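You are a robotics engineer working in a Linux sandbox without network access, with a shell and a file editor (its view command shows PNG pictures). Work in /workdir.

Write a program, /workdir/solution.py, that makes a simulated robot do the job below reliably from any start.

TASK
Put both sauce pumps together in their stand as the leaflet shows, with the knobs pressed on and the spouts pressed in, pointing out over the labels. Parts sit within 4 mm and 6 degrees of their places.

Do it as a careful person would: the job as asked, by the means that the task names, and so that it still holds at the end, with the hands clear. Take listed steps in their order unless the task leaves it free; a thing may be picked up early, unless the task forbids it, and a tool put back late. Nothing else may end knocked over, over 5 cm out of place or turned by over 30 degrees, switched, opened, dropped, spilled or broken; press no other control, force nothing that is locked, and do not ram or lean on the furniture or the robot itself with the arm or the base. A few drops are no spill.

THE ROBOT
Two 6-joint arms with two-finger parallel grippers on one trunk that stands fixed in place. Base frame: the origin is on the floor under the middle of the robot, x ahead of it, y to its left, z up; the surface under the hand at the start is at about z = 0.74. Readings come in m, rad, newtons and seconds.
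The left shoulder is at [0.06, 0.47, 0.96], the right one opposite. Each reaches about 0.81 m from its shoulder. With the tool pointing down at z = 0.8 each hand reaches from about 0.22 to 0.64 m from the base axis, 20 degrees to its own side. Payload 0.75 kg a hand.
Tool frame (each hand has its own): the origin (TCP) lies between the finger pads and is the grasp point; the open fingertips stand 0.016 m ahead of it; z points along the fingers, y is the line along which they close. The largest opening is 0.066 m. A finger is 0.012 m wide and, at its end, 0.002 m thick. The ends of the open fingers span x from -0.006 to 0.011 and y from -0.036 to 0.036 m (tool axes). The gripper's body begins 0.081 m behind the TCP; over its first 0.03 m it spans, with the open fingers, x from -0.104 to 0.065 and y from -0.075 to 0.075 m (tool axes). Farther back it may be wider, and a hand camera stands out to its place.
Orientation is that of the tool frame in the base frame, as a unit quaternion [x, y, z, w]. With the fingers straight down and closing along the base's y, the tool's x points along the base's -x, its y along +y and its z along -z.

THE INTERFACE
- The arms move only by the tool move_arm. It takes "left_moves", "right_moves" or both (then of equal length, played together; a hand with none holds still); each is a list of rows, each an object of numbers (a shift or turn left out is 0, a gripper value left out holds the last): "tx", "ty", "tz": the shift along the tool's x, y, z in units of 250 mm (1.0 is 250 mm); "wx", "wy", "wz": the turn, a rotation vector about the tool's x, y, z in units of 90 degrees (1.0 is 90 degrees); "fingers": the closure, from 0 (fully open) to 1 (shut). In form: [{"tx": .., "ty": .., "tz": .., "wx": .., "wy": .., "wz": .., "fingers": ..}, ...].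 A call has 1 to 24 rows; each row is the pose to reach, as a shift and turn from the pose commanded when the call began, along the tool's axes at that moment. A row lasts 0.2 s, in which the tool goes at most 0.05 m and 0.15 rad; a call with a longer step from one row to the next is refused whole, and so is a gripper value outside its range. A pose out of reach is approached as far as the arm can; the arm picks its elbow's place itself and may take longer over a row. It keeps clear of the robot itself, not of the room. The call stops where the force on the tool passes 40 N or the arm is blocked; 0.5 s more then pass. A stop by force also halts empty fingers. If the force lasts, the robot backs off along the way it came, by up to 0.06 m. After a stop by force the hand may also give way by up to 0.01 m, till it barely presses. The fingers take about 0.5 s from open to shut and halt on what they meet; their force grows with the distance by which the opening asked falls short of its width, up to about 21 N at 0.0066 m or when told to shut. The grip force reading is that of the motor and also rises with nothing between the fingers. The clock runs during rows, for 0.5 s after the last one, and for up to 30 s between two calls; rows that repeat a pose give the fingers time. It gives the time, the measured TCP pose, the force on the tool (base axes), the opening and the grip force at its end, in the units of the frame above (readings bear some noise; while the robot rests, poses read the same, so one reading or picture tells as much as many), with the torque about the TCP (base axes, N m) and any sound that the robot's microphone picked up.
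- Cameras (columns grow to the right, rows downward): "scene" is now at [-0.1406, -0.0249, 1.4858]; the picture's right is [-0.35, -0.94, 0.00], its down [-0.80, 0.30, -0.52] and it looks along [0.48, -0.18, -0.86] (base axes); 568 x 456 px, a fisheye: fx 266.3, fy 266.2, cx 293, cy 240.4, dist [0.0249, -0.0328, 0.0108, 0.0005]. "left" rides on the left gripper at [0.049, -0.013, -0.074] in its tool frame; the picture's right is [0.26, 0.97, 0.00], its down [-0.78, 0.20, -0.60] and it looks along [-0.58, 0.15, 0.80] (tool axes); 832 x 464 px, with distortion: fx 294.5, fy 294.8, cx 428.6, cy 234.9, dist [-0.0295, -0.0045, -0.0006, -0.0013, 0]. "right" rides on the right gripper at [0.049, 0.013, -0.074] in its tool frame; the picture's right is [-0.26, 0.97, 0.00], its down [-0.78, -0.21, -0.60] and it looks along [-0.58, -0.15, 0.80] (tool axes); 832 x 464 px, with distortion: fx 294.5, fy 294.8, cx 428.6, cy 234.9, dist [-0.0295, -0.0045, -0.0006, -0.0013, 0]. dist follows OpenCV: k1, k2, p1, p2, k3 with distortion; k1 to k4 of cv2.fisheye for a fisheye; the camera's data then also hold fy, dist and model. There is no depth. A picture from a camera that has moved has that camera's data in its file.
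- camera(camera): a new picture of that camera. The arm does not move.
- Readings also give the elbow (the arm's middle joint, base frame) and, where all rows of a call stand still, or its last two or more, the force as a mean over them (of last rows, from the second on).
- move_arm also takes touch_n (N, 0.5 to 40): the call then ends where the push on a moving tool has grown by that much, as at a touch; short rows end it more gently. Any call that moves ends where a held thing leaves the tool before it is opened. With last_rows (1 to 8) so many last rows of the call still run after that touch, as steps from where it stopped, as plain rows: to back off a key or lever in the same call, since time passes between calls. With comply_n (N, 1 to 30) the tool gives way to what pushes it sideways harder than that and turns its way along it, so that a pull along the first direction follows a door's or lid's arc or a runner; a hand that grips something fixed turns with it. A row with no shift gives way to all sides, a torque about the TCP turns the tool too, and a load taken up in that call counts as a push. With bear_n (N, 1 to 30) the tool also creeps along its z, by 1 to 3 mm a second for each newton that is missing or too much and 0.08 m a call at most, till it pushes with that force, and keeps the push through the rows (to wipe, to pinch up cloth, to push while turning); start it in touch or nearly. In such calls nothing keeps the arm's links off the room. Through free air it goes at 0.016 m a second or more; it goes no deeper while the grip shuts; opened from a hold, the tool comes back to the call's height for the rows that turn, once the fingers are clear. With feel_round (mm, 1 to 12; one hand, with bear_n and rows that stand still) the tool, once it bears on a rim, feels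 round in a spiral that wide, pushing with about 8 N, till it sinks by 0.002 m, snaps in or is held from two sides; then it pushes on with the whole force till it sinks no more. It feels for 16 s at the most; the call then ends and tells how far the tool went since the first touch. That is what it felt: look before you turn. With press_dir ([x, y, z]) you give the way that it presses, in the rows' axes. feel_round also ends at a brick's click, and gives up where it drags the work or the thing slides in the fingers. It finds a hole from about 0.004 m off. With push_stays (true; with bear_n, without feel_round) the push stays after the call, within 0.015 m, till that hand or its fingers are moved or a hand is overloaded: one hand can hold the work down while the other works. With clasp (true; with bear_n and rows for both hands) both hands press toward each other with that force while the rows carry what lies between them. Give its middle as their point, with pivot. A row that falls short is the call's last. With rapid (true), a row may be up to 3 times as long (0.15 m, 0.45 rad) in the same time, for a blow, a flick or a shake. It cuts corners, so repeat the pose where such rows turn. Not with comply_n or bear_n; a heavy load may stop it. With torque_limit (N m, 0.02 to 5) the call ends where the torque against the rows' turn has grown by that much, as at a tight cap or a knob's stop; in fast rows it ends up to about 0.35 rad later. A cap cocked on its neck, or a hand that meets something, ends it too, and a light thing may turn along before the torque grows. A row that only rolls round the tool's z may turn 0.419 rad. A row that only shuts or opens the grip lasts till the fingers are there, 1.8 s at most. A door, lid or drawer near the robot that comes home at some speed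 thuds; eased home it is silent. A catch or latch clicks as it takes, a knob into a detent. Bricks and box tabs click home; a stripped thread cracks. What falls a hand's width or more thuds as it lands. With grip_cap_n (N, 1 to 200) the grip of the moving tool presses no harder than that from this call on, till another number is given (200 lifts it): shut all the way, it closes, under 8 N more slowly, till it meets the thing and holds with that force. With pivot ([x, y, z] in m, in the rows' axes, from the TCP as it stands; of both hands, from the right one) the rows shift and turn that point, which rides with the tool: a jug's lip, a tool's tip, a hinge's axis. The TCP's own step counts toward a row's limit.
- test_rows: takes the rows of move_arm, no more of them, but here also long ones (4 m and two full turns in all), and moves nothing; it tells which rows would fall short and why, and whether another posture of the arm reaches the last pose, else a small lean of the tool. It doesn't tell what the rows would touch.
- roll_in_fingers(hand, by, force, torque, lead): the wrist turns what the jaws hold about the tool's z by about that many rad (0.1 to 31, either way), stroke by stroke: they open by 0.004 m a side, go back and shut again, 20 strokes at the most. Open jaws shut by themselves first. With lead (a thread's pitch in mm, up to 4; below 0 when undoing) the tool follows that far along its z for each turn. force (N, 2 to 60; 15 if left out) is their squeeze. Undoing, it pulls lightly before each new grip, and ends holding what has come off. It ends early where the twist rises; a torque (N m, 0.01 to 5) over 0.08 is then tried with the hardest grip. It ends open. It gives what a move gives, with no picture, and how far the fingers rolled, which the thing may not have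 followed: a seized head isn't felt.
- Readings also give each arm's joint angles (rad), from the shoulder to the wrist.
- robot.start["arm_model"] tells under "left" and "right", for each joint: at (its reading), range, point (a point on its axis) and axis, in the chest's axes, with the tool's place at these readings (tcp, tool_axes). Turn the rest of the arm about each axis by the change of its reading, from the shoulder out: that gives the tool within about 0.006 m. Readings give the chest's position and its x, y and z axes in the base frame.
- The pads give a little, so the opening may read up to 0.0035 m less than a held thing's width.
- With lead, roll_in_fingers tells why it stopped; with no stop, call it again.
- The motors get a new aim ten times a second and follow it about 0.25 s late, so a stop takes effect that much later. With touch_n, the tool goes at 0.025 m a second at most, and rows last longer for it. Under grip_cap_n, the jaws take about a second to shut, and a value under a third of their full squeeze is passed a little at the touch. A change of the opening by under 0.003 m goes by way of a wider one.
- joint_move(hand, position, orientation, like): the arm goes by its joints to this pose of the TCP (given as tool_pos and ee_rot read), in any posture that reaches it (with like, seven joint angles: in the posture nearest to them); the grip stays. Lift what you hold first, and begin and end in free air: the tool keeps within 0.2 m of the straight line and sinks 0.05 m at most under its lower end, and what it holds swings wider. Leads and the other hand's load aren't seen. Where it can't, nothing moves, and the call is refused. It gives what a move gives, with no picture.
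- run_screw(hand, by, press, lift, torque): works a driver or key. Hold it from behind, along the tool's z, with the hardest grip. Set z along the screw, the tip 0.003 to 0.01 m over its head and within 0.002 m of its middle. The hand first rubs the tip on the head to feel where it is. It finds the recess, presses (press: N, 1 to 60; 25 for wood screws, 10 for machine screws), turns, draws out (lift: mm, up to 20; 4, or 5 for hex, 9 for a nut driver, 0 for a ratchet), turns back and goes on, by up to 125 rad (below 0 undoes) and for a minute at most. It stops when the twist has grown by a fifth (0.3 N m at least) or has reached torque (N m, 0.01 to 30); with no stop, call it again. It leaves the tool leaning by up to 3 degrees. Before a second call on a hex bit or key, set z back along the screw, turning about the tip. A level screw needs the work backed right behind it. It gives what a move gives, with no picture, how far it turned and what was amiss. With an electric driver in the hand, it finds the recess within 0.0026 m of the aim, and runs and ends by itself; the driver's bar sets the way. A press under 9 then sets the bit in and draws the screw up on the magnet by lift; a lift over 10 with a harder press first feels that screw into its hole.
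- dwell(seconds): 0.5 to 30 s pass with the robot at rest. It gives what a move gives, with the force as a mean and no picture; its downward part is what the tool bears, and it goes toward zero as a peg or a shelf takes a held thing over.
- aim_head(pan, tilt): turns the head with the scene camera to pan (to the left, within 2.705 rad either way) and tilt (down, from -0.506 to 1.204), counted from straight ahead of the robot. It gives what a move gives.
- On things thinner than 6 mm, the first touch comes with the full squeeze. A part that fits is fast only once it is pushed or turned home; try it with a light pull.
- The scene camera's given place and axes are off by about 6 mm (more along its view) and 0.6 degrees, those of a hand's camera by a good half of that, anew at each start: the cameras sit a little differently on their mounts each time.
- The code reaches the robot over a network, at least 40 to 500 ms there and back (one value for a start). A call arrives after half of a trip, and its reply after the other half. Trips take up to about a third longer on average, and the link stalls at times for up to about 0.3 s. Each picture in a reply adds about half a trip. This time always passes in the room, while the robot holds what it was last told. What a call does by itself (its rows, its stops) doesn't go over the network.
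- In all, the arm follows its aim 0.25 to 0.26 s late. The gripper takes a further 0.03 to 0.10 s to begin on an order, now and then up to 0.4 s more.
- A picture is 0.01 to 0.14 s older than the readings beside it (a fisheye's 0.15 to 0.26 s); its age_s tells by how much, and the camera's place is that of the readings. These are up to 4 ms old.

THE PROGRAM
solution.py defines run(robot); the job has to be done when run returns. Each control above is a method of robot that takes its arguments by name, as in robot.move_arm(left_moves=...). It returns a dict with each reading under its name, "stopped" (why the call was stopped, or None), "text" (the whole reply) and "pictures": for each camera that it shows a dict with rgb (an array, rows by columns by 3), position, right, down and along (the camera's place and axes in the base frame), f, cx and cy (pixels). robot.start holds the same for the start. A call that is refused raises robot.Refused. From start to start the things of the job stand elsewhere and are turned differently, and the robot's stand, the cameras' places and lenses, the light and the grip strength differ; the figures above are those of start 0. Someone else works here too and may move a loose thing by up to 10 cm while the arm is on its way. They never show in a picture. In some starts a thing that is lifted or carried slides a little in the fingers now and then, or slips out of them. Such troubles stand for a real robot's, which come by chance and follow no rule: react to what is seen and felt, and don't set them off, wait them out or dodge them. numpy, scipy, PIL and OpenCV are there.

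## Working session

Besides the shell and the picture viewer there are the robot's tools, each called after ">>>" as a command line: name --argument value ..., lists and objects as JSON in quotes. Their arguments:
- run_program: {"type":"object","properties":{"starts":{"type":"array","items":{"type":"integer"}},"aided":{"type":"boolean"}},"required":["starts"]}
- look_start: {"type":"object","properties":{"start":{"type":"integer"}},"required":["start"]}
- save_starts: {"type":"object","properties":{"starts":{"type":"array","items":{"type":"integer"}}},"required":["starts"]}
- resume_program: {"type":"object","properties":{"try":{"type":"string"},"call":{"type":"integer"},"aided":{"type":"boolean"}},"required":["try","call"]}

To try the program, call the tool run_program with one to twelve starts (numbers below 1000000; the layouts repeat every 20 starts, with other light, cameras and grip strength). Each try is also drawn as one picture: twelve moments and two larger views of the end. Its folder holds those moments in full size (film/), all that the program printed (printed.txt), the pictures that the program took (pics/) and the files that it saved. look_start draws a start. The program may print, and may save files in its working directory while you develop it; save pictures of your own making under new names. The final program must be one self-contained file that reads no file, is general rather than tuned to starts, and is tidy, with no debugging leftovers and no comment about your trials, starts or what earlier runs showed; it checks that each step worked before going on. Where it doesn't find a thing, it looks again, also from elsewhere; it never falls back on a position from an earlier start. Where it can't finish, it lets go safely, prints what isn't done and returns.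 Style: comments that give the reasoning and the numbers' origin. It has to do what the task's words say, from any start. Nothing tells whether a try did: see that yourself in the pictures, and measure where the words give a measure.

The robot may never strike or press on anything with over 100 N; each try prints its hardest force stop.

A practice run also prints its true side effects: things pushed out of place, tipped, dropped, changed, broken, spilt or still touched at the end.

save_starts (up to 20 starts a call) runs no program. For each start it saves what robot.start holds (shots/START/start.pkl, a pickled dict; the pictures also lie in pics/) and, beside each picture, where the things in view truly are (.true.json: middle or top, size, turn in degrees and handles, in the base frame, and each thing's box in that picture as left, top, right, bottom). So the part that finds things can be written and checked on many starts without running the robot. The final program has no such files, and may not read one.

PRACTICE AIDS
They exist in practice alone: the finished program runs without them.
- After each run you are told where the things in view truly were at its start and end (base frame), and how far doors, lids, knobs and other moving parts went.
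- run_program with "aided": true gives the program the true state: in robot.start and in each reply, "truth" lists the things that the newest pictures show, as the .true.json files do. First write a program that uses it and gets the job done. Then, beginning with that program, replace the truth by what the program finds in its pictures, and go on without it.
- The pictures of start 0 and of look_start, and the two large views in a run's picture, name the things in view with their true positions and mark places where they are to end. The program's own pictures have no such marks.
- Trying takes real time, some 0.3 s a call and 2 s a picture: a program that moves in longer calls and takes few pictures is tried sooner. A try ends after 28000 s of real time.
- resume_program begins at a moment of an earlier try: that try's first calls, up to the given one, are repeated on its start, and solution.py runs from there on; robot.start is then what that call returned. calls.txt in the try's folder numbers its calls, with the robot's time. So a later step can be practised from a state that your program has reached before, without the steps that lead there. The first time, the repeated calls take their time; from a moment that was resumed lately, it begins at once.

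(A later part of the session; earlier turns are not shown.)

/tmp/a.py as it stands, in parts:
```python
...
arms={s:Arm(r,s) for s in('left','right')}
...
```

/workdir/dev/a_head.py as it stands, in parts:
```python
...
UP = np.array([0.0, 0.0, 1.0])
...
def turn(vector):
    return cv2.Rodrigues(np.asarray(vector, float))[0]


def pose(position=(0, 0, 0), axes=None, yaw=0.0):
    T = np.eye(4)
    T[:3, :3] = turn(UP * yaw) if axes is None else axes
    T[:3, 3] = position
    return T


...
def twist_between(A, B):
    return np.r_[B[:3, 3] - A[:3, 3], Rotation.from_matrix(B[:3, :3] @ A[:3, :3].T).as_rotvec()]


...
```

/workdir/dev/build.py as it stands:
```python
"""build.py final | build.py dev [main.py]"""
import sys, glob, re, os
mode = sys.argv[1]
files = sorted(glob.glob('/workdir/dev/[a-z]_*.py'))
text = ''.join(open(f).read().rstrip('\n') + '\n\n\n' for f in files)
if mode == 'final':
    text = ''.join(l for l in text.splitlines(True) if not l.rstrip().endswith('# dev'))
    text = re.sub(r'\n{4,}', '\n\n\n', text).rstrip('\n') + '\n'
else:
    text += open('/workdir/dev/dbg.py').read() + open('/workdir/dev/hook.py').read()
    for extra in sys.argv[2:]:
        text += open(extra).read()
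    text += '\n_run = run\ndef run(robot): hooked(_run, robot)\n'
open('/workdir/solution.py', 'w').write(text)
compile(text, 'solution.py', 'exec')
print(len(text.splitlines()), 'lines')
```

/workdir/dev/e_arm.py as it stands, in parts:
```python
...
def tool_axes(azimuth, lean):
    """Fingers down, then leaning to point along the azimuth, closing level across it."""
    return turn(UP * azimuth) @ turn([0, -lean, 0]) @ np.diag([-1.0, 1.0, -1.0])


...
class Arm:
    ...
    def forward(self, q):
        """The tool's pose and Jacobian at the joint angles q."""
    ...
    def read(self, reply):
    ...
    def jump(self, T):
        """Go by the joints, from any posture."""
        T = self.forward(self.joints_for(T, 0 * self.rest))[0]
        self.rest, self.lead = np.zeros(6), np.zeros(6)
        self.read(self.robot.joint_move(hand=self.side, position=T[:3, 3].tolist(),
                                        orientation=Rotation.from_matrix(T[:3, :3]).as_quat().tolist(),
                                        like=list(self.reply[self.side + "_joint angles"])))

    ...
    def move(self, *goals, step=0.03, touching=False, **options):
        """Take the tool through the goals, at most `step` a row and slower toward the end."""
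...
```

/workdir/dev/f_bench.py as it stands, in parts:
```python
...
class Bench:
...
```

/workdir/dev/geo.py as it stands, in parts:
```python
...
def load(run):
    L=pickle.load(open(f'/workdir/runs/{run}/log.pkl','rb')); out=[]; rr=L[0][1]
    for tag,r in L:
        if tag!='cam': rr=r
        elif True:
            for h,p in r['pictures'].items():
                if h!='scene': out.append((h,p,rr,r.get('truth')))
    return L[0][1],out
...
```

View /workdir/m1.png

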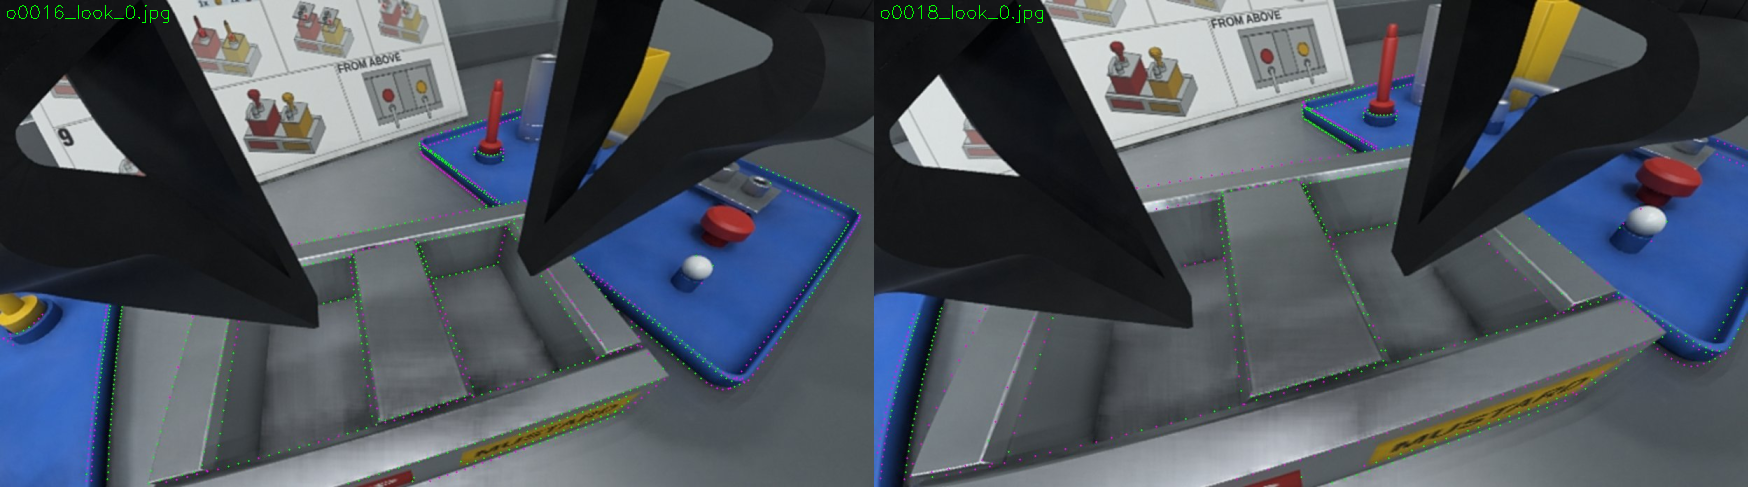

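```bash
cd /workdir; cat > dev/t2.py <<'EOF'
def run(robot):
    b = Bench(robot); out = []
    for s, a in b.arms.items():
        a.jump(pose(a.shoulder + [0.28, 0, 0.04], tool_axes(0, 0)))
    for s, a in b.arms.items():
        for q0 in ([-0.5, 0.45, 1.3, 0, 1.3, 0], [-0.5, 0.95, 0.6, 0, 1.1, 0]):
            q0 = np.array(q0) * [a.outward, 1, 1, 1, 1, 1]
            a.move(a.forward(q0)[0])
            aim = a.q + a.lead
            w = np.array([0.4, 1, 0.8, 0.5, 0.6, 0.5])
            for k, d in enumerate([-30] + [8] * 8 + [-8] * 8 + [3, 3, 20, 3, 3, 3, 3, 3, 3]):
                aim = aim + w * d * 1e-3
                a.aim([aim] * 2)
                out.append((s, q0, aim, a.q, a.reply))
        a.move(pose(a.shoulder + [0.28, 0, 0.04], tool_axes(0, 0)))
    pickle.dump([(s, q0, aim, q, {k: v for k, v in r.items() if k != 'pictures'}) for s, q0, aim, q, r in out], open('sweep.pkl', 'wb'))
EOF
python dev/build.py dev dev/t2.py
```

```text
1317 lines
```

>>> run_program --starts '[0,1,2,3,4,5]' --aided true

```text
start 0: the program ran to its end; ended at 137 s after 112 calls; force stops 0; side effects: none; picture: runs/009_start0/film.png
truly, at the start (base frame, m): pump stand middle [0.525, -0.061, 0.765], turned -106.0 degrees; red jar middle [0.66, 0.3, 0.791], turned -90.0 degrees; pump barrel middle [0.685, 0.225, 0.788], turned -90.0 degrees; valve ball middle [0.465, 0.15, 0.762], turned -90.0 degrees; pump spring middle [0.54, 0.15, 0.762], turned -90.0 degrees; red piston middle [0.675, -0.25, 0.784], turned -90.0 degrees; pump lid middle [0.515, 0.3, 0.756], turned -90.0 degrees; yellow jar middle [0.66, -0.4, 0.791], turned -90.0 degrees; pump barrel middle [0.685, -0.325, 0.788], turned -90.0 degrees; valve ball middle [0.465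, -0.25, 0.762], turned -90.0 degrees; pump spring middle [0.54, -0.25, 0.762], turned -90.0 degrees; yellow piston middle [0.675, 0.15, 0.784], turned -90.0 degrees; pump lid middle [0.515, -0.4, 0.756], turned -90.0 degrees; pump spout middle [0.579, 0.218, 0.77], turned -90.0 degrees; red knob middle [0.475, -0.318, 0.756], turned -90.0 degrees; pump spout middle [0.579, -0.318, 0.77], turned -90.0 degrees
truly, at the end (base frame, m): pump stand middle [0.525, -0.061, 0.765], turned -106.0 degrees; red jar middle [0.66, 0.3, 0.791], turned -90.0 degrees; pump barrel middle [0.685, 0.225, 0.788], turned -90.0 degrees; valve ball middle [0.465, 0.15, 0.762], turned -90.0 degrees; pump spring middle [0.54, 0.15, 0.762], turned -90.0 degrees; red piston middle [0.675, -0.25, 0.784], turned -90.0 degrees; pump lid middle [0.515, 0.3, 0.756], turned -90.0 degrees; yellow jar middle [0.66, -0.4, 0.791], turned -90.0 degrees; pump barrel middle [0.685, -0.325, 0.788], turned -90.0 degrees; valve ball middle [0.465, -0.25, 0.762], turned -90.0 degrees; pump spring middle [0.54, -0.25, 0.762], turned -90.0 degrees; yellow piston middle [0.675, 0.15, 0.784], turned -90.0 degrees; pump lid middle [0.515, -0.4, 0.756], turned -90.0 degrees; pump spout middle [0.579, 0.218, 0.77], turned -90.0 degrees; red knob middle [0.475, -0.318, 0.756], turned -90.0 degrees; pump spout middle [0.579, -0.318, 0.77], turned -90.0 degrees
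[112 t=137 r=155] cpu 3

start 1: the program ran to its end; ended at 126 s after 112 calls; force stops 0; side effects: none; picture: runs/009_start1/film.png
truly, at the start (base frame, m): pump stand middle [0.546, -0.052, 0.765], turned -85.0 degrees; red jar middle [0.645, 0.307, 0.791], turned -87.0 degrees; pump barrel middle [0.674, 0.234, 0.788], turned -87.0 degrees; valve ball middle [0.459, 0.146, 0.762], turned -87.0 degrees; pump spring middle [0.534, 0.151, 0.762], turned -87.0 degrees; red piston middle [0.661, -0.256, 0.784], turned -89.0 degrees; pump lid middle [0.5, 0.299, 0.756], turned -87.0 degrees; yellow jar middle [0.65, -0.407, 0.791], turned -89.0 degrees; pump barrel middle [0.673, -0.331, 0.788], turned -89.0 degrees; valve ball middle [0.451, -0.261, 0.762], turned -89.0 degrees; pump spring middle [0.526, -0.259, 0.762], turned -89.0 degrees; yellow piston middle [0.669, 0.159, 0.784], turned -87.0 degrees; pump lid middle [0.505, -0.41, 0.756], turned -89.0 degrees; pump spout middle [0.569, 0.221, 0.77], turned -87.0 degrees; red knob middle [0.463, -0.329, 0.756], turned -89.0 degrees; pump spout middle [0.567, -0.326, 0.77], turned -89.0 degrees
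truly, at the end (base frame, m): pump stand middle [0.546, -0.052, 0.765], turned -85.0 degrees; red jar middle [0.645, 0.307, 0.791], turned -87.0 degrees; pump barrel middle [0.674, 0.234, 0.788], turned -87.0 degrees; valve ball middle [0.459, 0.146, 0.762], turned -87.0 degrees; pump spring middle [0.534, 0.151, 0.762], turned -87.0 degrees; red piston middle [0.661, -0.256, 0.784], turned -89.0 degrees; pump lid middle [0.5, 0.299, 0.756], turned -87.0 degrees; yellow jar middle [0.65, -0.407, 0.791], turned -89.0 degrees; pump barrel middle [0.673, -0.331, 0.788], turned -89.0 degrees; valve ball middle [0.451, -0.261, 0.762], turned -89.0 degrees; pump spring middle [0.526, -0.259, 0.762], turned -89.0 degrees; yellow piston middle [0.669, 0.159, 0.784], turned -87.0 degrees; pump lid middle [0.505, -0.41, 0.756], turned -89.0 degrees; pump spout middle [0.569, 0.221, 0.77], turned -87.0 degrees; red knob middle [0.463, -0.329, 0.756], turned -89.0 degrees; pump spout middle [0.567, -0.326, 0.77], turned -89.0 degrees
[112 t=126 r=147] cpu 3

start 2: the program ran to its end; ended at 153 s after 112 calls; force stops 0; side effects: none; picture: runs/009_start2/film.png
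truly, at the start (base frame, m): pump stand middle [0.557, -0.049, 0.765], turned -79.0 degrees; red jar middle [0.66, 0.3, 0.791], turned -90.0 degrees; pump barrel middle [0.685, 0.225, 0.788], turned -90.0 degrees; valve ball middle [0.465, 0.15, 0.762], turned -90.0 degrees; pump spring middle [0.54, 0.15, 0.762], turned -90.0 degrees; red piston middle [0.618, -0.238, 0.784], turned -84.0 degrees; pump lid middle [0.515, 0.3, 0.756], turned -90.0 degrees; yellow jar middle [0.618, -0.389, 0.791], turned -84.0 degrees; pump barrel middle [0.635, -0.312, 0.788], turned -84.0 degrees; valve ball middle [0.409, -0.26, 0.762], turned -84.0 degrees; pump spring middle [0.483, -0.252, 0.762], turned -84.0 degrees; yellow piston middle [0.675, 0.15, 0.784], turned -90.0 degrees; pump lid middle [0.474, -0.404, 0.756], turned -84.0 degrees; pump spout middle [0.579, 0.218, 0.77], turned -90.0 degrees; red knob middle [0.426, -0.327, 0.756], turned -84.0 degrees; pump spout middle [0.529, -0.316, 0.77], turned -84.0 degrees
truly, at the end (base frame, m): pump stand middle [0.557, -0.049, 0.765], turned -79.0 degrees; red jar middle [0.66, 0.3, 0.791], turned -90.0 degrees; pump barrel middle [0.685, 0.225, 0.788], turned -90.0 degrees; valve ball middle [0.465, 0.15, 0.762], turned -90.0 degrees; pump spring middle [0.54, 0.15, 0.762], turned -90.0 degrees; red piston middle [0.618, -0.238, 0.784], turned -84.0 degrees; pump lid middle [0.515, 0.3, 0.756], turned -90.0 degrees; yellow jar middle [0.618, -0.389, 0.791], turned -84.0 degrees; pump barrel middle [0.635, -0.312, 0.788], turned -84.0 degrees; valve ball middle [0.409, -0.26, 0.762], turned -84.0 degrees; pump spring middle [0.483, -0.252, 0.762], turned -84.0 degrees; yellow piston middle [0.675, 0.15, 0.784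], turned -90.0 degrees; pump lid middle [0.474, -0.404, 0.756], turned -84.0 degrees; pump spout middle [0.579, 0.218, 0.77], turned -90.0 degrees; red knob middle [0.426, -0.327, 0.756], turned -84.0 degrees; pump spout middle [0.529, -0.316, 0.77], turned -84.0 degrees
[112 t=153 r=169] cpu 3

start 3: the program ran to its end; ended at 131 s after 112 calls; force stops 0; side effects: none; picture: runs/009_start3/film.png
truly, at the start (base frame, m): pump stand middle [0.529, -0.056, 0.765], turned -75.0 degrees; red jar middle [0.653, 0.284, 0.791], turned -90.0 degrees; pump barrel middle [0.677, 0.209, 0.788], turned -90.0 degrees; valve ball middle [0.457, 0.136, 0.762], turned -90.0 degrees; pump spring middle [0.532, 0.135, 0.762], turned -90.0 degrees; red piston middle [0.655, -0.245, 0.784], turned -87.0 degrees; pump lid middle [0.508, 0.286, 0.756], turned -90.0 degrees; yellow jar middle [0.649, -0.396, 0.791], turned -87.0 degrees; pump barrel middle [0.669, -0.32, 0.788], turned -87.0 degrees; valve ball middle [0.445, -0.258, 0.762], turned -87.0 degrees; pump spring middle [0.52, -0.253, 0.762], turned -87.0 degrees; yellow piston middle [0.667, 0.134, 0.784], turned -90.0 degrees; pump lid middle [0.504, -0.404, 0.756], turned -87.0 degrees; pump spout middle [0.571, 0.203, 0.77], turned -90.0 degrees; red knob middle [0.459, -0.325, 0.756], turned -87.0 degrees; pump spout middle [0.563, -0.319, 0.77], turned -87.0 degrees
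truly, at the end (base frame, m): pump stand middle [0.529, -0.056, 0.765], turned -75.0 degrees; red jar middle [0.653, 0.284, 0.791], turned -90.0 degrees; pump barrel middle [0.677, 0.209, 0.788], turned -90.0 degrees; valve ball middle [0.457, 0.136, 0.762], turned -90.0 degrees; pump spring middle [0.532, 0.135, 0.762], turned -90.0 degrees; red piston middle [0.655, -0.245, 0.784], turned -87.0 degrees; pump lid middle [0.508, 0.286, 0.756], turned -90.0 degrees; yellow jar middle [0.649, -0.396, 0.791], turned -87.0 degrees; pump barrel middle [0.669, -0.32, 0.788], turned -87.0 degrees; valve ball middle [0.445, -0.258, 0.762], turned -87.0 degrees; pump spring middle [0.52, -0.253, 0.762], turned -87.0 degrees; yellow piston middle [0.667, 0.134, 0.784], turned -90.0 degrees; pump lid middle [0.504, -0.404, 0.756], turned -87.0 degrees; pump spout middle [0.571, 0.203, 0.77], turned -90.0 degrees; red knob middle [0.459, -0.325, 0.756], turned -87.0 degrees; pump spout middle [0.563, -0.319, 0.77], turned -87.0 degrees
[112 t=131 r=153] cpu 3

start 4: the program ran to its end; ended at 126 s after 112 calls; force stops 0; side effects: none; picture: runs/009_start4/film.png
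truly, at the start (base frame, m): pump stand middle [0.571, -0.053, 0.765], turned -119.0 degrees; red jar middle [0.66, 0.3, 0.791], turned -90.0 degrees; pump barrel middle [0.685, 0.225, 0.788], turned -90.0 degrees; valve ball middle [0.465, 0.15, 0.762], turned -90.0 degrees; pump spring middle [0.54, 0.15, 0.762], turned -90.0 degrees; red piston middle [0.629, -0.264, 0.784], turned -92.0 degrees; pump lid middle [0.515, 0.3, 0.756], turned -90.0 degrees; yellow jar middle [0.609, -0.413, 0.791], turned -92.0 degrees; pump barrel middle [0.636, -0.339, 0.788], turned -92.0 degrees; valve ball middle [0.419, -0.256, 0.762], turned -92.0 degrees; pump spring middle [0.494, -0.259, 0.762], turned -92.0 degrees; yellow piston middle [0.675, 0.15, 0.784], turned -90.0 degrees; pump lid middle [0.464, -0.408, 0.756], turned -92.0 degrees; pump spout middle [0.579, 0.218, 0.77], turned -90.0 degrees; red knob middle [0.427, -0.325, 0.756], turned -92.0 degrees; pump spout middle [0.53, -0.328, 0.77], turned -92.0 degrees
truly, at the end (base frame, m): pump stand middle [0.571, -0.053, 0.765], turned -119.0 degrees; red jar middle [0.66, 0.3, 0.791], turned -90.0 degrees; pump barrel middle [0.685, 0.225, 0.788], turned -90.0 degrees; valve ball middle [0.465, 0.15, 0.762], turned -90.0 degrees; pump spring middle [0.54, 0.15, 0.762], turned -90.0 degrees; red piston middle [0.629, -0.264, 0.784], turned -92.0 degrees; pump lid middle [0.515, 0.3, 0.756], turned -90.0 degrees; yellow jar middle [0.609, -0.413, 0.791], turned -92.0 degrees; pump barrel middle [0.636, -0.339, 0.788], turned -92.0 degrees; valve ball middle [0.419, -0.256, 0.762], turned -92.0 degrees; pump spring middle [0.494, -0.259, 0.762], turned -92.0 degrees; yellow piston middle [0.675, 0.15,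 0.784], turned -90.0 degrees; pump lid middle [0.464, -0.408, 0.756], turned -92.0 degrees; pump spout middle [0.579, 0.218, 0.77], turned -90.0 degrees; red knob middle [0.427, -0.325, 0.756], turned -92.0 degrees; pump spout middle [0.53, -0.328, 0.77], turned -92.0 degrees
[112 t=126 r=148] cpu 3

start 5: the program ran to its end; ended at 135 s after 112 calls; force stops 0; side effects: none; picture: runs/009_start5/film.png
truly, at the start (base frame, m): pump stand middle [0.592, -0.041, 0.765], turned -78.0 degrees; red jar middle [0.66, 0.3, 0.791], turned -90.0 degrees; pump barrel middle [0.685, 0.225, 0.788], turned -90.0 degrees; valve ball middle [0.465, 0.15, 0.762], turned -90.0 degrees; pump spring middle [0.54, 0.15, 0.762], turned -90.0 degrees; red piston middle [0.641, -0.247, 0.784], turned -95.0 degrees; pump lid middle [0.515, 0.3, 0.756], turned -90.0 degrees; yellow jar middle [0.614, -0.395, 0.791], turned -95.0 degrees; pump barrel middle [0.645, -0.323, 0.788], turned -95.0 degrees; valve ball middle [0.432, -0.23, 0.762], turned -95.0 degrees; pump spring middle [0.507, -0.236, 0.762], turned -95.0 degrees; yellow piston middle [0.675, 0.15, 0.784], turned -90.0 degrees; pump lid middle [0.469, -0.384, 0.756], turned -95.0 degrees; pump spout middle [0.579, 0.218, 0.77], turned -90.0 degrees; red knob middle [0.436, -0.299, 0.756], turned -95.0 degrees; pump spout middle [0.54, -0.307, 0.77], turned -95.0 degrees
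truly, at the end (base frame, m): pump stand middle [0.592, -0.041, 0.765], turned -78.0 degrees; red jar middle [0.66, 0.3, 0.791], turned -90.0 degrees; pump barrel middle [0.685, 0.225, 0.788], turned -90.0 degrees; pump spring middle [0.54, 0.15, 0.762], turned -90.0 degrees; red piston middle [0.641, -0.247, 0.784], turned -95.0 degrees; pump lid middle [0.515, 0.3, 0.756], turned -90.0 degrees; yellow jar middle [0.614, -0.395, 0.791], turned -95.0 degrees; pump barrel middle [0.645, -0.323, 0.788], turned -95.0 degrees; valve ball middle [0.432, -0.23, 0.762], turned -95.0 degrees; pump spring middle [0.507, -0.236, 0.762], turned -95.0 degrees; yellow piston middle [0.675, 0.15, 0.784], turned -90.0 degrees; pump lid middle [0.469, -0.384, 0.756], turned -95.0 degrees; pump spout middle [0.579, 0.218, 0.77], turned -90.0 degrees; red knob middle [0.436, -0.299, 0.756], turned -95.0 degrees; pump spout middle [0.54, -0.307, 0.77], turned -95.0 degrees; yellow knob middle [0.475, 0.218, 0.756], turned -90.0 degrees
[112 t=135 r=155] cpu 3
```

```bash
cd /workdir; cat > /tmp/c.py <<'EOF'
import pickle,numpy as np
np.set_printoptions(precision=1, suppress=True, linewidth=220)
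def jq(r,s):
    j=r[s+'_joint angles']; return np.array([-j[0],j[1]+0.1974,j[3]-0.1974,-j[4],j[5],-j[6]])
for i in range(6):
    D=pickle.load(open(f'runs/009_start{i}/sweep.pkl','rb'))
    for b in range(4):
        d=D[26*b:26*b+26]; A=np.array([x[2] for x in d])*1e3; Q=np.array([x[3] for x in d])*1e3; Jq=np.array([jq(x[4],x[0]) for x in d])*1e3
        L=A-Q; LJ=A-Jq
        if i==0 and b==1:
            for k in range(26): print(k,A[k]-A[0],Q[k]-Q[0],Jq[k]-Jq[0])
        up=np.r_[6:9,21:26]; dn=np.r_[14:17]
        print(i,d[0][0][0],b%2,'P',(LJ[up].mean(0)-LJ[dn].mean(0))/2,'c',(LJ[up].mean(0)+LJ[dn].mean(0))/2,'sd tcp',L[up].std(0),'sd joint',LJ[up].std(0),'bias',(Q-Jq).mean(0))
EOF
python /tmp/c.py
```

```text
0 l 0 P [ 2.4 14.1  4.5  1.   2.3  3.4] c [ 2.4  1.7 -2.3 -1.6  4.   1.1] sd tcp [1.4 0.8 1.3 1.9 2.1 1.1] sd joint [1.3 1.1 0.7 2.1 2.3 0.6] bias [ 0.4 -2.1  2.2 -0.3 -1.  -0.2]
0 [0. 0. 0. 0. 0. 0.] [0. 0. 0. 0. 0. 0.] [0. 0. 0. 0. 0. 0.]
1 [3.2 8.  6.4 4.  4.8 4. ] [-0.4 -0.1 -3.4  0.8 10.1 -1.2] [-1.  0. -3. -2. 10.  0.]
2 [ 6.4 16.  12.8  8.   9.6  8. ] [ 5.   2.3 -2.   4.2 11.8 -1. ] [ 6.  1.  2.  0. 10.  2.]
3 [ 9.6 24.  19.2 12.  14.4 12. ] [ 5.5  2.8  7.5  9.2 12.1  1.9] [ 6.  1. 12.  7.  9.  2.]
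4 [12.8 32.  25.6 16.  19.2 16. ] [ 9.8  8.  17.9 11.  18.8  8.8] [ 9.  7. 21. 11. 17.  9.]
5 [16. 40. 32. 20. 24. 20.] [13.3 14.5 23.9 16.3 22.8 10.1] [13. 14. 26. 14. 21. 12.]
6 [19.2 48.  38.4 24.  28.8 24. ] [16.5 22.1 28.4 20.7 27.5 15.2] [16. 19. 35. 19. 23. 15.]
7 [22.4 56.  44.8 28.  33.6 28. ] [20.2 34.1 37.  24.8 35.6 18.3] [21. 33. 40. 21. 33. 21.]
8 [25.6 64.  51.2 32.  38.4 32. ] [22.2 43.8 38.  27.8 42.5 21. ] [21. 42. 44. 26. 38. 22.]
9 [22.4 56.  44.8 28.  33.6 28. ] [22.2 44.5 37.8 26.8 37.7 21.2] [21. 42. 42. 24. 35. 22.]
10 [19.2 48.  38.4 24.  28.8 24. ] [21.3 42.9 36.6 25.9 27.8 21. ] [21. 42. 40. 24. 24. 21.]
11 [16. 40. 32. 20. 24. 20.] [19.2 42.5 29.2 20.3 29.4 16.9] [20. 42. 33. 17. 26. 19.]
12 [12.8 32.  25.6 16.  19.2 16. ] [15.1 38.4 29.7 17.3 17.3 14. ] [14. 38. 32. 16. 16. 15.]
13 [ 9.6 24.  19.2 12.  14.4 12. ] [11.5 31.1 15.5 14.6 14.2 10.7] [13. 29. 19. 11. 10. 12.]
14 [ 6.4 16.  12.8  8.   9.6  8. ] [ 6.4 20.3  8.5 10.7  6.9  6. ] [ 6. 19. 12.  9.  3.  7.]
15 [3.2 8.  6.4 4.  4.8 4. ] [ 5.8 18.7  3.2  5.8  8.6  6.5] [ 6. 17.  9.  5.  5.  7.]
16 [0. 0. 0. 0. 0. 0.] [ 1.3 10.2 -2.9 -3.4  2.6  1.6] [ 0. 10.  0. -3.  2.  0.]
17 [1.2 3.  2.4 1.5 1.8 1.5] [ 0.6 11.4 -6.5 -1.3  1.1 -1.6] [ 0.  8. -2. -3. -2.  0.]
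18 [2.4 6.  4.8 3.  3.6 3. ] [ 0.6 10.3 -0.5  1.7 -0.8 -0.2] [ 0.  8.  4.  0. -4.  0.]
19 [10.4 26.  20.8 13.  15.6 13. ] [ 7.5 10.5  5.5 11.8 14.2  6.8] [ 7.  8. 11.  9. 12.  9.]
20 [11.6 29.  23.2 14.5 17.4 14.5] [ 7.9 11.   9.7 12.1 22.2  8.6] [ 7.  8. 16.  9. 17.  9.]
21 [12.8 32.  25.6 16.  19.2 16. ] [11.   9.5 23.  12.  12.8 11.7] [11. 10. 25.  9. 12. 12.]
22 [14.  35.  28.  17.5 21.  17.5] [11.4 14.7 20.4 12.  25.4 13.2] [11. 12. 26.  9. 21. 14.]
23 [15.2 38.  30.4 19.  22.8 19. ] [12.4 11.5 27.  15.2 18.6 11.4] [13. 12. 26. 12. 19. 12.]
24 [16.4 41.  32.8 20.5 24.6 20.5] [13.4 17.8 26.  19.5 27.1 12.8] [13. 15. 32. 19. 24. 14.]
25 [17.6 44.  35.2 22.  26.4 22. ] [14.8 17.8 41.2 21.6 16.7 15.7] [14. 17. 46. 19. 14. 15.]
0 l 1 P [ 1.8 16.   1.1  2.6  1.2  3.7] c [-0.6 -4.9  2.3 -0.8 -2.7 -9.4] sd tcp [0.5 2.4 5.4 1.6 4.9 2.3] sd joint [1.  2.4 5.1 2.2 4.1 2.1] bias [ 0.2 -2.   3.1 -0.1 -1.6 -0.7]
0 r 0 P [14.1 12.3  6.8 16.1  2.2 18.4] c [1000.3    1.5    0.2   -2.5   -2.6  -16.9] sd tcp [1.1 1.3 1.8 1.4 1.6 1.8] sd joint [ 7.8  1.2  2.  10.2  1.9 10.5] bias [1001.4   -1.8    1.8    2.    -0.7  -15.9]
0 r 1 P [14.6 15.6  3.3 13.6  2.1 18.5] c [989.4  -5.2   6.   -9.7  -3.9 -17. ] sd tcp [0.9 2.4 3.1 2.4 4.5 1.8] sd joint [ 8.8  2.5  1.8  9.1  4.  10.9] bias [993.9  -1.4   2.1  -6.4  -1.4  -4.4]
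1 l 0 P [ 1.7 13.1  6.5  2.7  2.2  1. ] c [-0.8 -1.3 -1.3  1.5 -1.   1.1] sd tcp [1.3 1.9 1.5 1.4 1.9 2.6] sd joint [1.5 2.1 1.3 1.5 2.1 2.6] bias [-0.  -1.5  1.6  0.1 -0.7 -0.9]
1 l 1 P [ 1.9 15.4  3.6  2.1  0.8  1.7] c [ 0.1 -1.4 -3.4 -3.8  3.   3.7] sd tcp [0.7 1.8 4.3 1.6 2.2 2.8] sd joint [0.9 2.1 3.1 1.7 2.1 2.8] bias [-0.4 -2.   2.8  0.5 -1.7 -1. ]
1 r 0 P [12.3 13.1  2.7 16.2  3.6 16.2] c [1002.2   -0.9    2.3   -2.    -3.   -15.9] sd tcp [0.7 1.9 1.9 1.3 2.2 1.3] sd joint [ 7.6  2.1  2.1 10.3  2.2  8.5] bias [1001.1   -1.9    2.2    3.7   -1.2  -12.6]
1 r 1 P [12.3 17.1 -1.4 16.3  3.3 18.3] c [985.   -4.5  -0.7  -2.1   1.    2.7] sd tcp [1.2 2.5 6.4 2.4 4.6 1.7] sd joint [ 7.8  2.6  6.2  8.8  4.2 11.1] bias [987.5  -1.7   2.1  -0.8  -1.    4.3]
2 l 0 P [ 3.1 10.5  7.6  1.5  1.   1.3] c [-0.   1.7 -8.6  4.3  6.8  0.1] sd tcp [1.2 1.9 3.8 1.6 3.  1.6] sd joint [1.4 1.5 3.3 1.1 2.8 0.8] bias [ 0.2 -1.7  2.1  0.  -1.4 -0.4]
2 l 1 P [ 3.2 18.  -2.7  3.7  3.2 -0.5] c [ -1.5 -12.3  14.4  -2.8 -10.4  -2. ] sd tcp [1.4 2.6 6.5 2.  5.5 2.7] sd joint [1.5 2.5 6.6 2.  5.3 2.3] bias [ 0.3 -1.9  3.1 -0.2 -1.9 -0.5]
2 r 0 P [14.3 14.8  0.9 16.1  3.5 17.3] c [996.3  -4.    6.   -3.5  -1.6 -21.4] sd tcp [1.2 2.9 2.7 1.6 2.9 1.9] sd joint [ 7.3  2.6  2.2 10.9  2.8  9.3] bias [1000.9   -1.1    1.2    1.4   -0.6  -14.1]
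2 r 1 P [11.8 18.9 -6.9 16.4  5.2 17. ] c [997.8   0.2  -9.7 -12.8   9.9  16. ] sd tcp [1.3 2.2 4.1 2.9 2.3 1.9] sd joint [8.  2.7 3.6 9.9 2.9 9.5] bias [994.7  -1.2   1.4  -4.7  -1.1  13.3]
3 l 0 P [ 1.8 12.9  4.1  3.1  2.8 -0.6] c [-0.1  3.2 -2.9 -0.5  1.5 -0. ] sd tcp [0.9 1.5 2.5 1.9 3.  1.5] sd joint [1.3 1.7 2.1 1.9 2.9 0.9] bias [ 0.1 -1.3  1.5 -0.1 -1.2 -0.5]
3 l 1 P [ 2.  19.1 -2.9  3.1  6.1 -0.4] c [ 0.3 -2.5  0.8 -2.4 -4.6 -2.7] sd tcp [0.6 2.3 3.9 2.9 2.  2.8] sd joint [0.4 2.3 3.  3.  2.5 2.6] bias [ 0.1 -0.9  1.2  0.1 -1.2 -0.7]
3 r 0 P [13.2 12.4  6.1 15.5  1.5 18.7] c [999.2   3.4  -2.9  -8.8   4.9  -9.5] sd tcp [0.9 1.7 2.2 1.  2.4 2.1] sd joint [ 8.7  1.2  1.6 10.6  1.6  8.8] bias [999.2  -1.6   1.   -3.8  -0.6  -9.4]
3 r 1 P [11.9 15.8  1.5 17.2  1.8 13.9] c [988.7 -10.5  12.5  -7.   -7.6 -11.4] sd tcp [0.8 2.3 5.2 1.3 3.6 2. ] sd joint [ 8.1  2.1  4.8 10.1  3.6 10.8] bias [990.1  -1.6   1.6  -1.2  -0.6  -8.9]
4 l 0 P [ 3.5 14.5  3.2  0.8  4.7  4.1] c [-3.8  4.7 -3.6  6.5 -0.3 -5.3] sd tcp [1.2 2.5 2.2 1.9 2.3 2.2] sd joint [1.2 2.9 2.2 1.7 2.5 1.7] bias [ 0.  -1.5  1.1 -0.1 -0.5 -0.6]
4 l 1 P [ 2.4 17.5  1.2  2.1  3.5  2.4] c [-2.9 -6.7  2.  -0.3  1.5 -4.3] sd tcp [1.6 3.5 8.1 1.6 5.1 2.4] sd joint [1.6 4.3 8.6 1.7 6.1 2.1] bias [-0.4 -1.3  1.1 -0.2 -0.8 -1.1]
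4 r 0 P [12.9 11.7  5.2 16.4  3.4 15.4] c [996.7  -3.6   2.7   0.2  -1.8 -25.1] sd tcp [0.8 1.7 3.3 2.7 2.9 2.2] sd joint [ 8.2  2.2  3.2  9.4  2.3 12. ] bias [1000.1   -1.9    1.8    2.2   -0.3  -19.7]
4 r 1 P [12.7 16.3 -1.7 16.2  4.3 15.8] c [991.1   4.7 -11.8 -10.1   8.5   9.9] sd tcp [0.9 3.3 5.9 1.4 3.6 0.9] sd joint [ 8.7  2.8  4.2 10.   3.1  9.8] bias [994.2  -1.8   2.  -10.2  -0.8  15.9]
5 l 0 P [ 1.4 14.3  3.7  2.4  6.4 -0.6] c [-1.2  3.1 -2.3  6.2 -0.9 -1.1] sd tcp [1.  1.5 1.9 1.8 1.8 1.3] sd joint [0.8 1.3 2.2 1.3 1.2 1.1] bias [ 0.3 -1.4  2.4  0.1 -1.6 -0.3]
5 l 1 P [ 2.3 18.8  0.2  1.2  5.3  1.7] c [-2.  -4.8  4.3  2.7 -9.2 -2.5] sd tcp [1.2 2.6 5.1 2.3 3.  2.3] sd joint [1.  2.2 5.1 1.2 2.8 1.8] bias [ 0.1 -1.7  3.3 -0.  -2.3 -0.1]
5 r 0 P [13.4 14.   4.5 16.   3.9 18.9] c [996.3  -3.1   7.1   0.5  -5.   -8.6] sd tcp [1.4 1.9 2.2 2.5 2.1 3.5] sd joint [ 7.3  1.9  1.7 12.5  1.4  7.5] bias [998.7  -1.    1.9   4.2  -1.5  -5. ]
5 r 1 P [11.8 17.2  2.8 17.6  2.3 15.8] c [996.7  -7.2   4.5 -15.4  -0.2  -1.3] sd tcp [0.8 2.2 3.4 2.9 3.5 2.9] sd joint [ 8.5  2.1  3.5  8.2  3.5 12.9] bias [996.4  -1.1   1.8  -6.   -1.2  -2.7]
```

```bash
cd /workdir; cat > /tmp/c.py <<'EOF'
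exec(open('/tmp/a.py').read().split("if __name__")[0])
allr={0:[],1:[]}
for i in range(6):
    D=pickle.load(open(f'runs/009_start{i}/sweep.pkl','rb'))
    for b in range(4):
        d=D[26*b:26*b+26]; a=arms[d[0][0]]
        E=[]
        for x in d:
            Rz=turn(UP*-x[3][0]); e=twist_between(a.forward(x[2])[0],a.forward(x[3])[0]); E.append(np.r_[Rz@e[:3]*1e3,Rz@e[3:]*1e3])
        E=np.array(E); allr[b%2].append(E)
        if i==0 and b==1:
            for e in E: print(e)
for k,E in allr.items():
    E=np.array(E); print('pose',k)
    print('mean per step'); print(E.mean(0)[[0,4,5,6,7,8,9,10,11,12,13,14,15,16,17,18,19,20,21,22,23,24,25]].T)
    Z=E-E.mean(0)
    print('sd overall',Z.std((0,1)))
    for lag in (1,2,4,8,16): print('lag',lag,(Z[:,lag:]-Z[:,:-lag]).std((0,1))/2**.5)
EOF
python /tmp/c.py
```

```text
[-0.71  1.33 -8.72  8.13 16.1  -9.1 ]
[-0.31 -1.55 -0.04  2.19  3.59 -8.52]
[  0.95  -0.22   5.89  -0.41 -10.04  -2.96]
[  1.21  -1.81   9.96  -0.02 -19.01  -4.67]
[  0.3   -1.46   9.88  -0.84 -15.78  -6.16]
[  0.64  -1.07  11.04  -0.94 -18.45  -3.44]
[  1.15  -0.97  12.04  -0.03 -20.93  -4.44]
[  0.22  -0.69   8.28  -0.47 -11.33  -3.16]
[  0.96  -1.61   9.06  -1.94 -12.99  -3.1 ]
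[-0.54  0.94  1.18  2.71  1.98 -3.9 ]
[-0.74  3.   -4.46  7.57  8.46 -5.13]
[-1.77  3.43 -9.46  6.01 21.35 -3.78]
[ -1.68   3.04 -14.12   7.73  24.96  -5.63]
[ -0.4    3.01 -11.74   9.44  19.53  -6.4 ]
[ 0.28  1.81 -9.51  9.44 13.58 -7.52]
[ -0.84   3.31 -14.74  10.95  27.46  -8.85]
[ -0.49   1.56 -14.42   5.5   25.91  -9.45]
[  0.95   0.43 -10.51   3.65  14.92  -7.23]
[ 0.89 -0.06 -8.91  5.07 10.74 -8.2 ]
[  1.75  -0.75   7.59   3.43 -15.98  -6.88]
[  0.36  -1.47   7.84   2.34 -10.35  -8.03]
[  0.49  -0.56   7.48   1.48 -15.18  -7.59]
[-0.51 -1.3   7.01 -0.15 -7.19 -8.33]
[  0.32  -1.17  10.13   0.05 -17.78  -5.63]
[ -0.24  -0.78   8.74   2.83 -11.18  -5.81]
[ -0.32  -0.59   6.75   3.89 -13.53  -6.91]
pose 0
mean per step
[[ -2.74   1.3    1.63   1.58   1.49   1.7   -1.04  -2.08  -2.11  -2.17  -2.04  -1.77  -1.76  -1.78  -0.46   0.23   1.58   1.12   1.18   1.02   1.04   1.29   1.46]
 [  1.48  -1.26  -1.43  -1.15  -1.16  -1.18   0.71   1.49   1.38   1.59   1.47   1.81   1.51   1.22   0.18  -0.54  -1.12  -0.96  -1.07  -0.93  -1.02  -1.02  -1.11]
 [ -7.36   8.36   8.42   7.96   7.47   7.81   2.5   -2.3   -5.36  -7.06  -7.27  -7.05  -7.1   -7.39  -4.52  -2.2    8.04   7.74   7.49   7.12   7.05   7.43   7.65]
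 [  1.47  -1.77  -2.36  -2.18  -1.4   -2.09   1.03   2.1    0.22   1.82   2.66   2.63   2.13   2.26   0.28  -0.84  -2.99  -1.8   -1.93  -1.68  -2.11  -1.47  -3.01]
 [ 20.48 -23.45 -23.98 -23.15 -21.28 -23.56  -4.05   8.06  16.78  20.42  20.45  19.89  19.4   20.87   9.4    3.   -24.06 -22.74 -22.44 -20.39 -19.81 -21.4  -22.95]
 [ -0.02   1.19   0.31  -0.3   -0.45   0.28  -0.96  -0.68   0.46  -0.9    0.51   0.8    0.25  -0.49   0.74   1.27   1.61  -0.86  -0.43  -1.03  -1.28  -0.97  -0.92]]
sd overall [0.87 0.93 0.99 3.69 3.76 2.99]
lag 1 [0.45 0.41 0.59 1.61 2.47 1.79]
lag 2 [0.52 0.53 0.67 1.77 2.74 2.11]
lag 4 [0.62 0.64 0.78 1.76 2.96 2.41]
lag 8 [0.71 0.68 0.78 1.77 3.12 2.22]
lag 16 [0.6  0.57 0.68 1.97 2.78 2.01]
pose 1
mean per step
[[ -0.8    1.07   0.82   1.11   1.27   1.66  -0.23  -0.57  -0.83  -0.63  -0.71  -0.24  -0.4   -0.09   0.62   0.71   1.29   0.85   0.37   0.4    0.22   0.19   0.39]
 [  2.01  -1.44  -1.17  -1.39  -1.59  -1.22   1.37   2.68   2.83   2.67   2.67   2.7    2.61   2.46   1.31   0.35  -0.99  -1.23  -1.17  -1.33  -1.13  -1.14  -1.06]
 [-10.76  10.02   9.52  10.17  10.43  10.27   2.57  -1.82  -7.73 -11.83 -13.46 -12.58 -14.07 -13.94  -9.51  -7.22   8.29   8.25   8.35   8.81   8.18   8.35   8.52]
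 [  5.34  -0.82  -0.42  -0.21  -0.57  -0.41   4.03   5.52   6.01   5.08   5.94   6.76   6.16   4.73   2.77   1.28  -0.37   0.33   0.34  -0.63   0.26  -0.34  -0.42]
 [ 20.49 -18.93 -17.28 -18.86 -19.92 -19.91  -3.27   6.13  14.27  19.76  23.76  21.26  25.16  24.75  12.77   8.1  -16.93 -16.7  -15.18 -16.44 -14.53 -14.36 -16.94]
 [ -1.51  -2.32  -1.76  -2.17  -1.78  -1.53  -1.64  -1.46  -0.81   0.35   0.43   0.55   0.3    0.37  -0.08  -0.4   -0.39  -1.43  -1.84  -0.81  -0.62  -0.9   -1.26]]
sd overall [0.92 1.13 2.04 2.89 4.95 3.45]
lag 1 [0.54 0.56 1.35 1.64 3.82 1.17]
lag 2 [0.63 0.64 1.65 1.81 4.32 1.45]
lag 4 [0.66 0.72 1.87 1.97 4.38 1.72]
lag 8 [0.75 0.73 1.97 1.98 4.73 2.18]
lag 16 [0.73 0.7  2.05 1.89 4.75 2.03]
```

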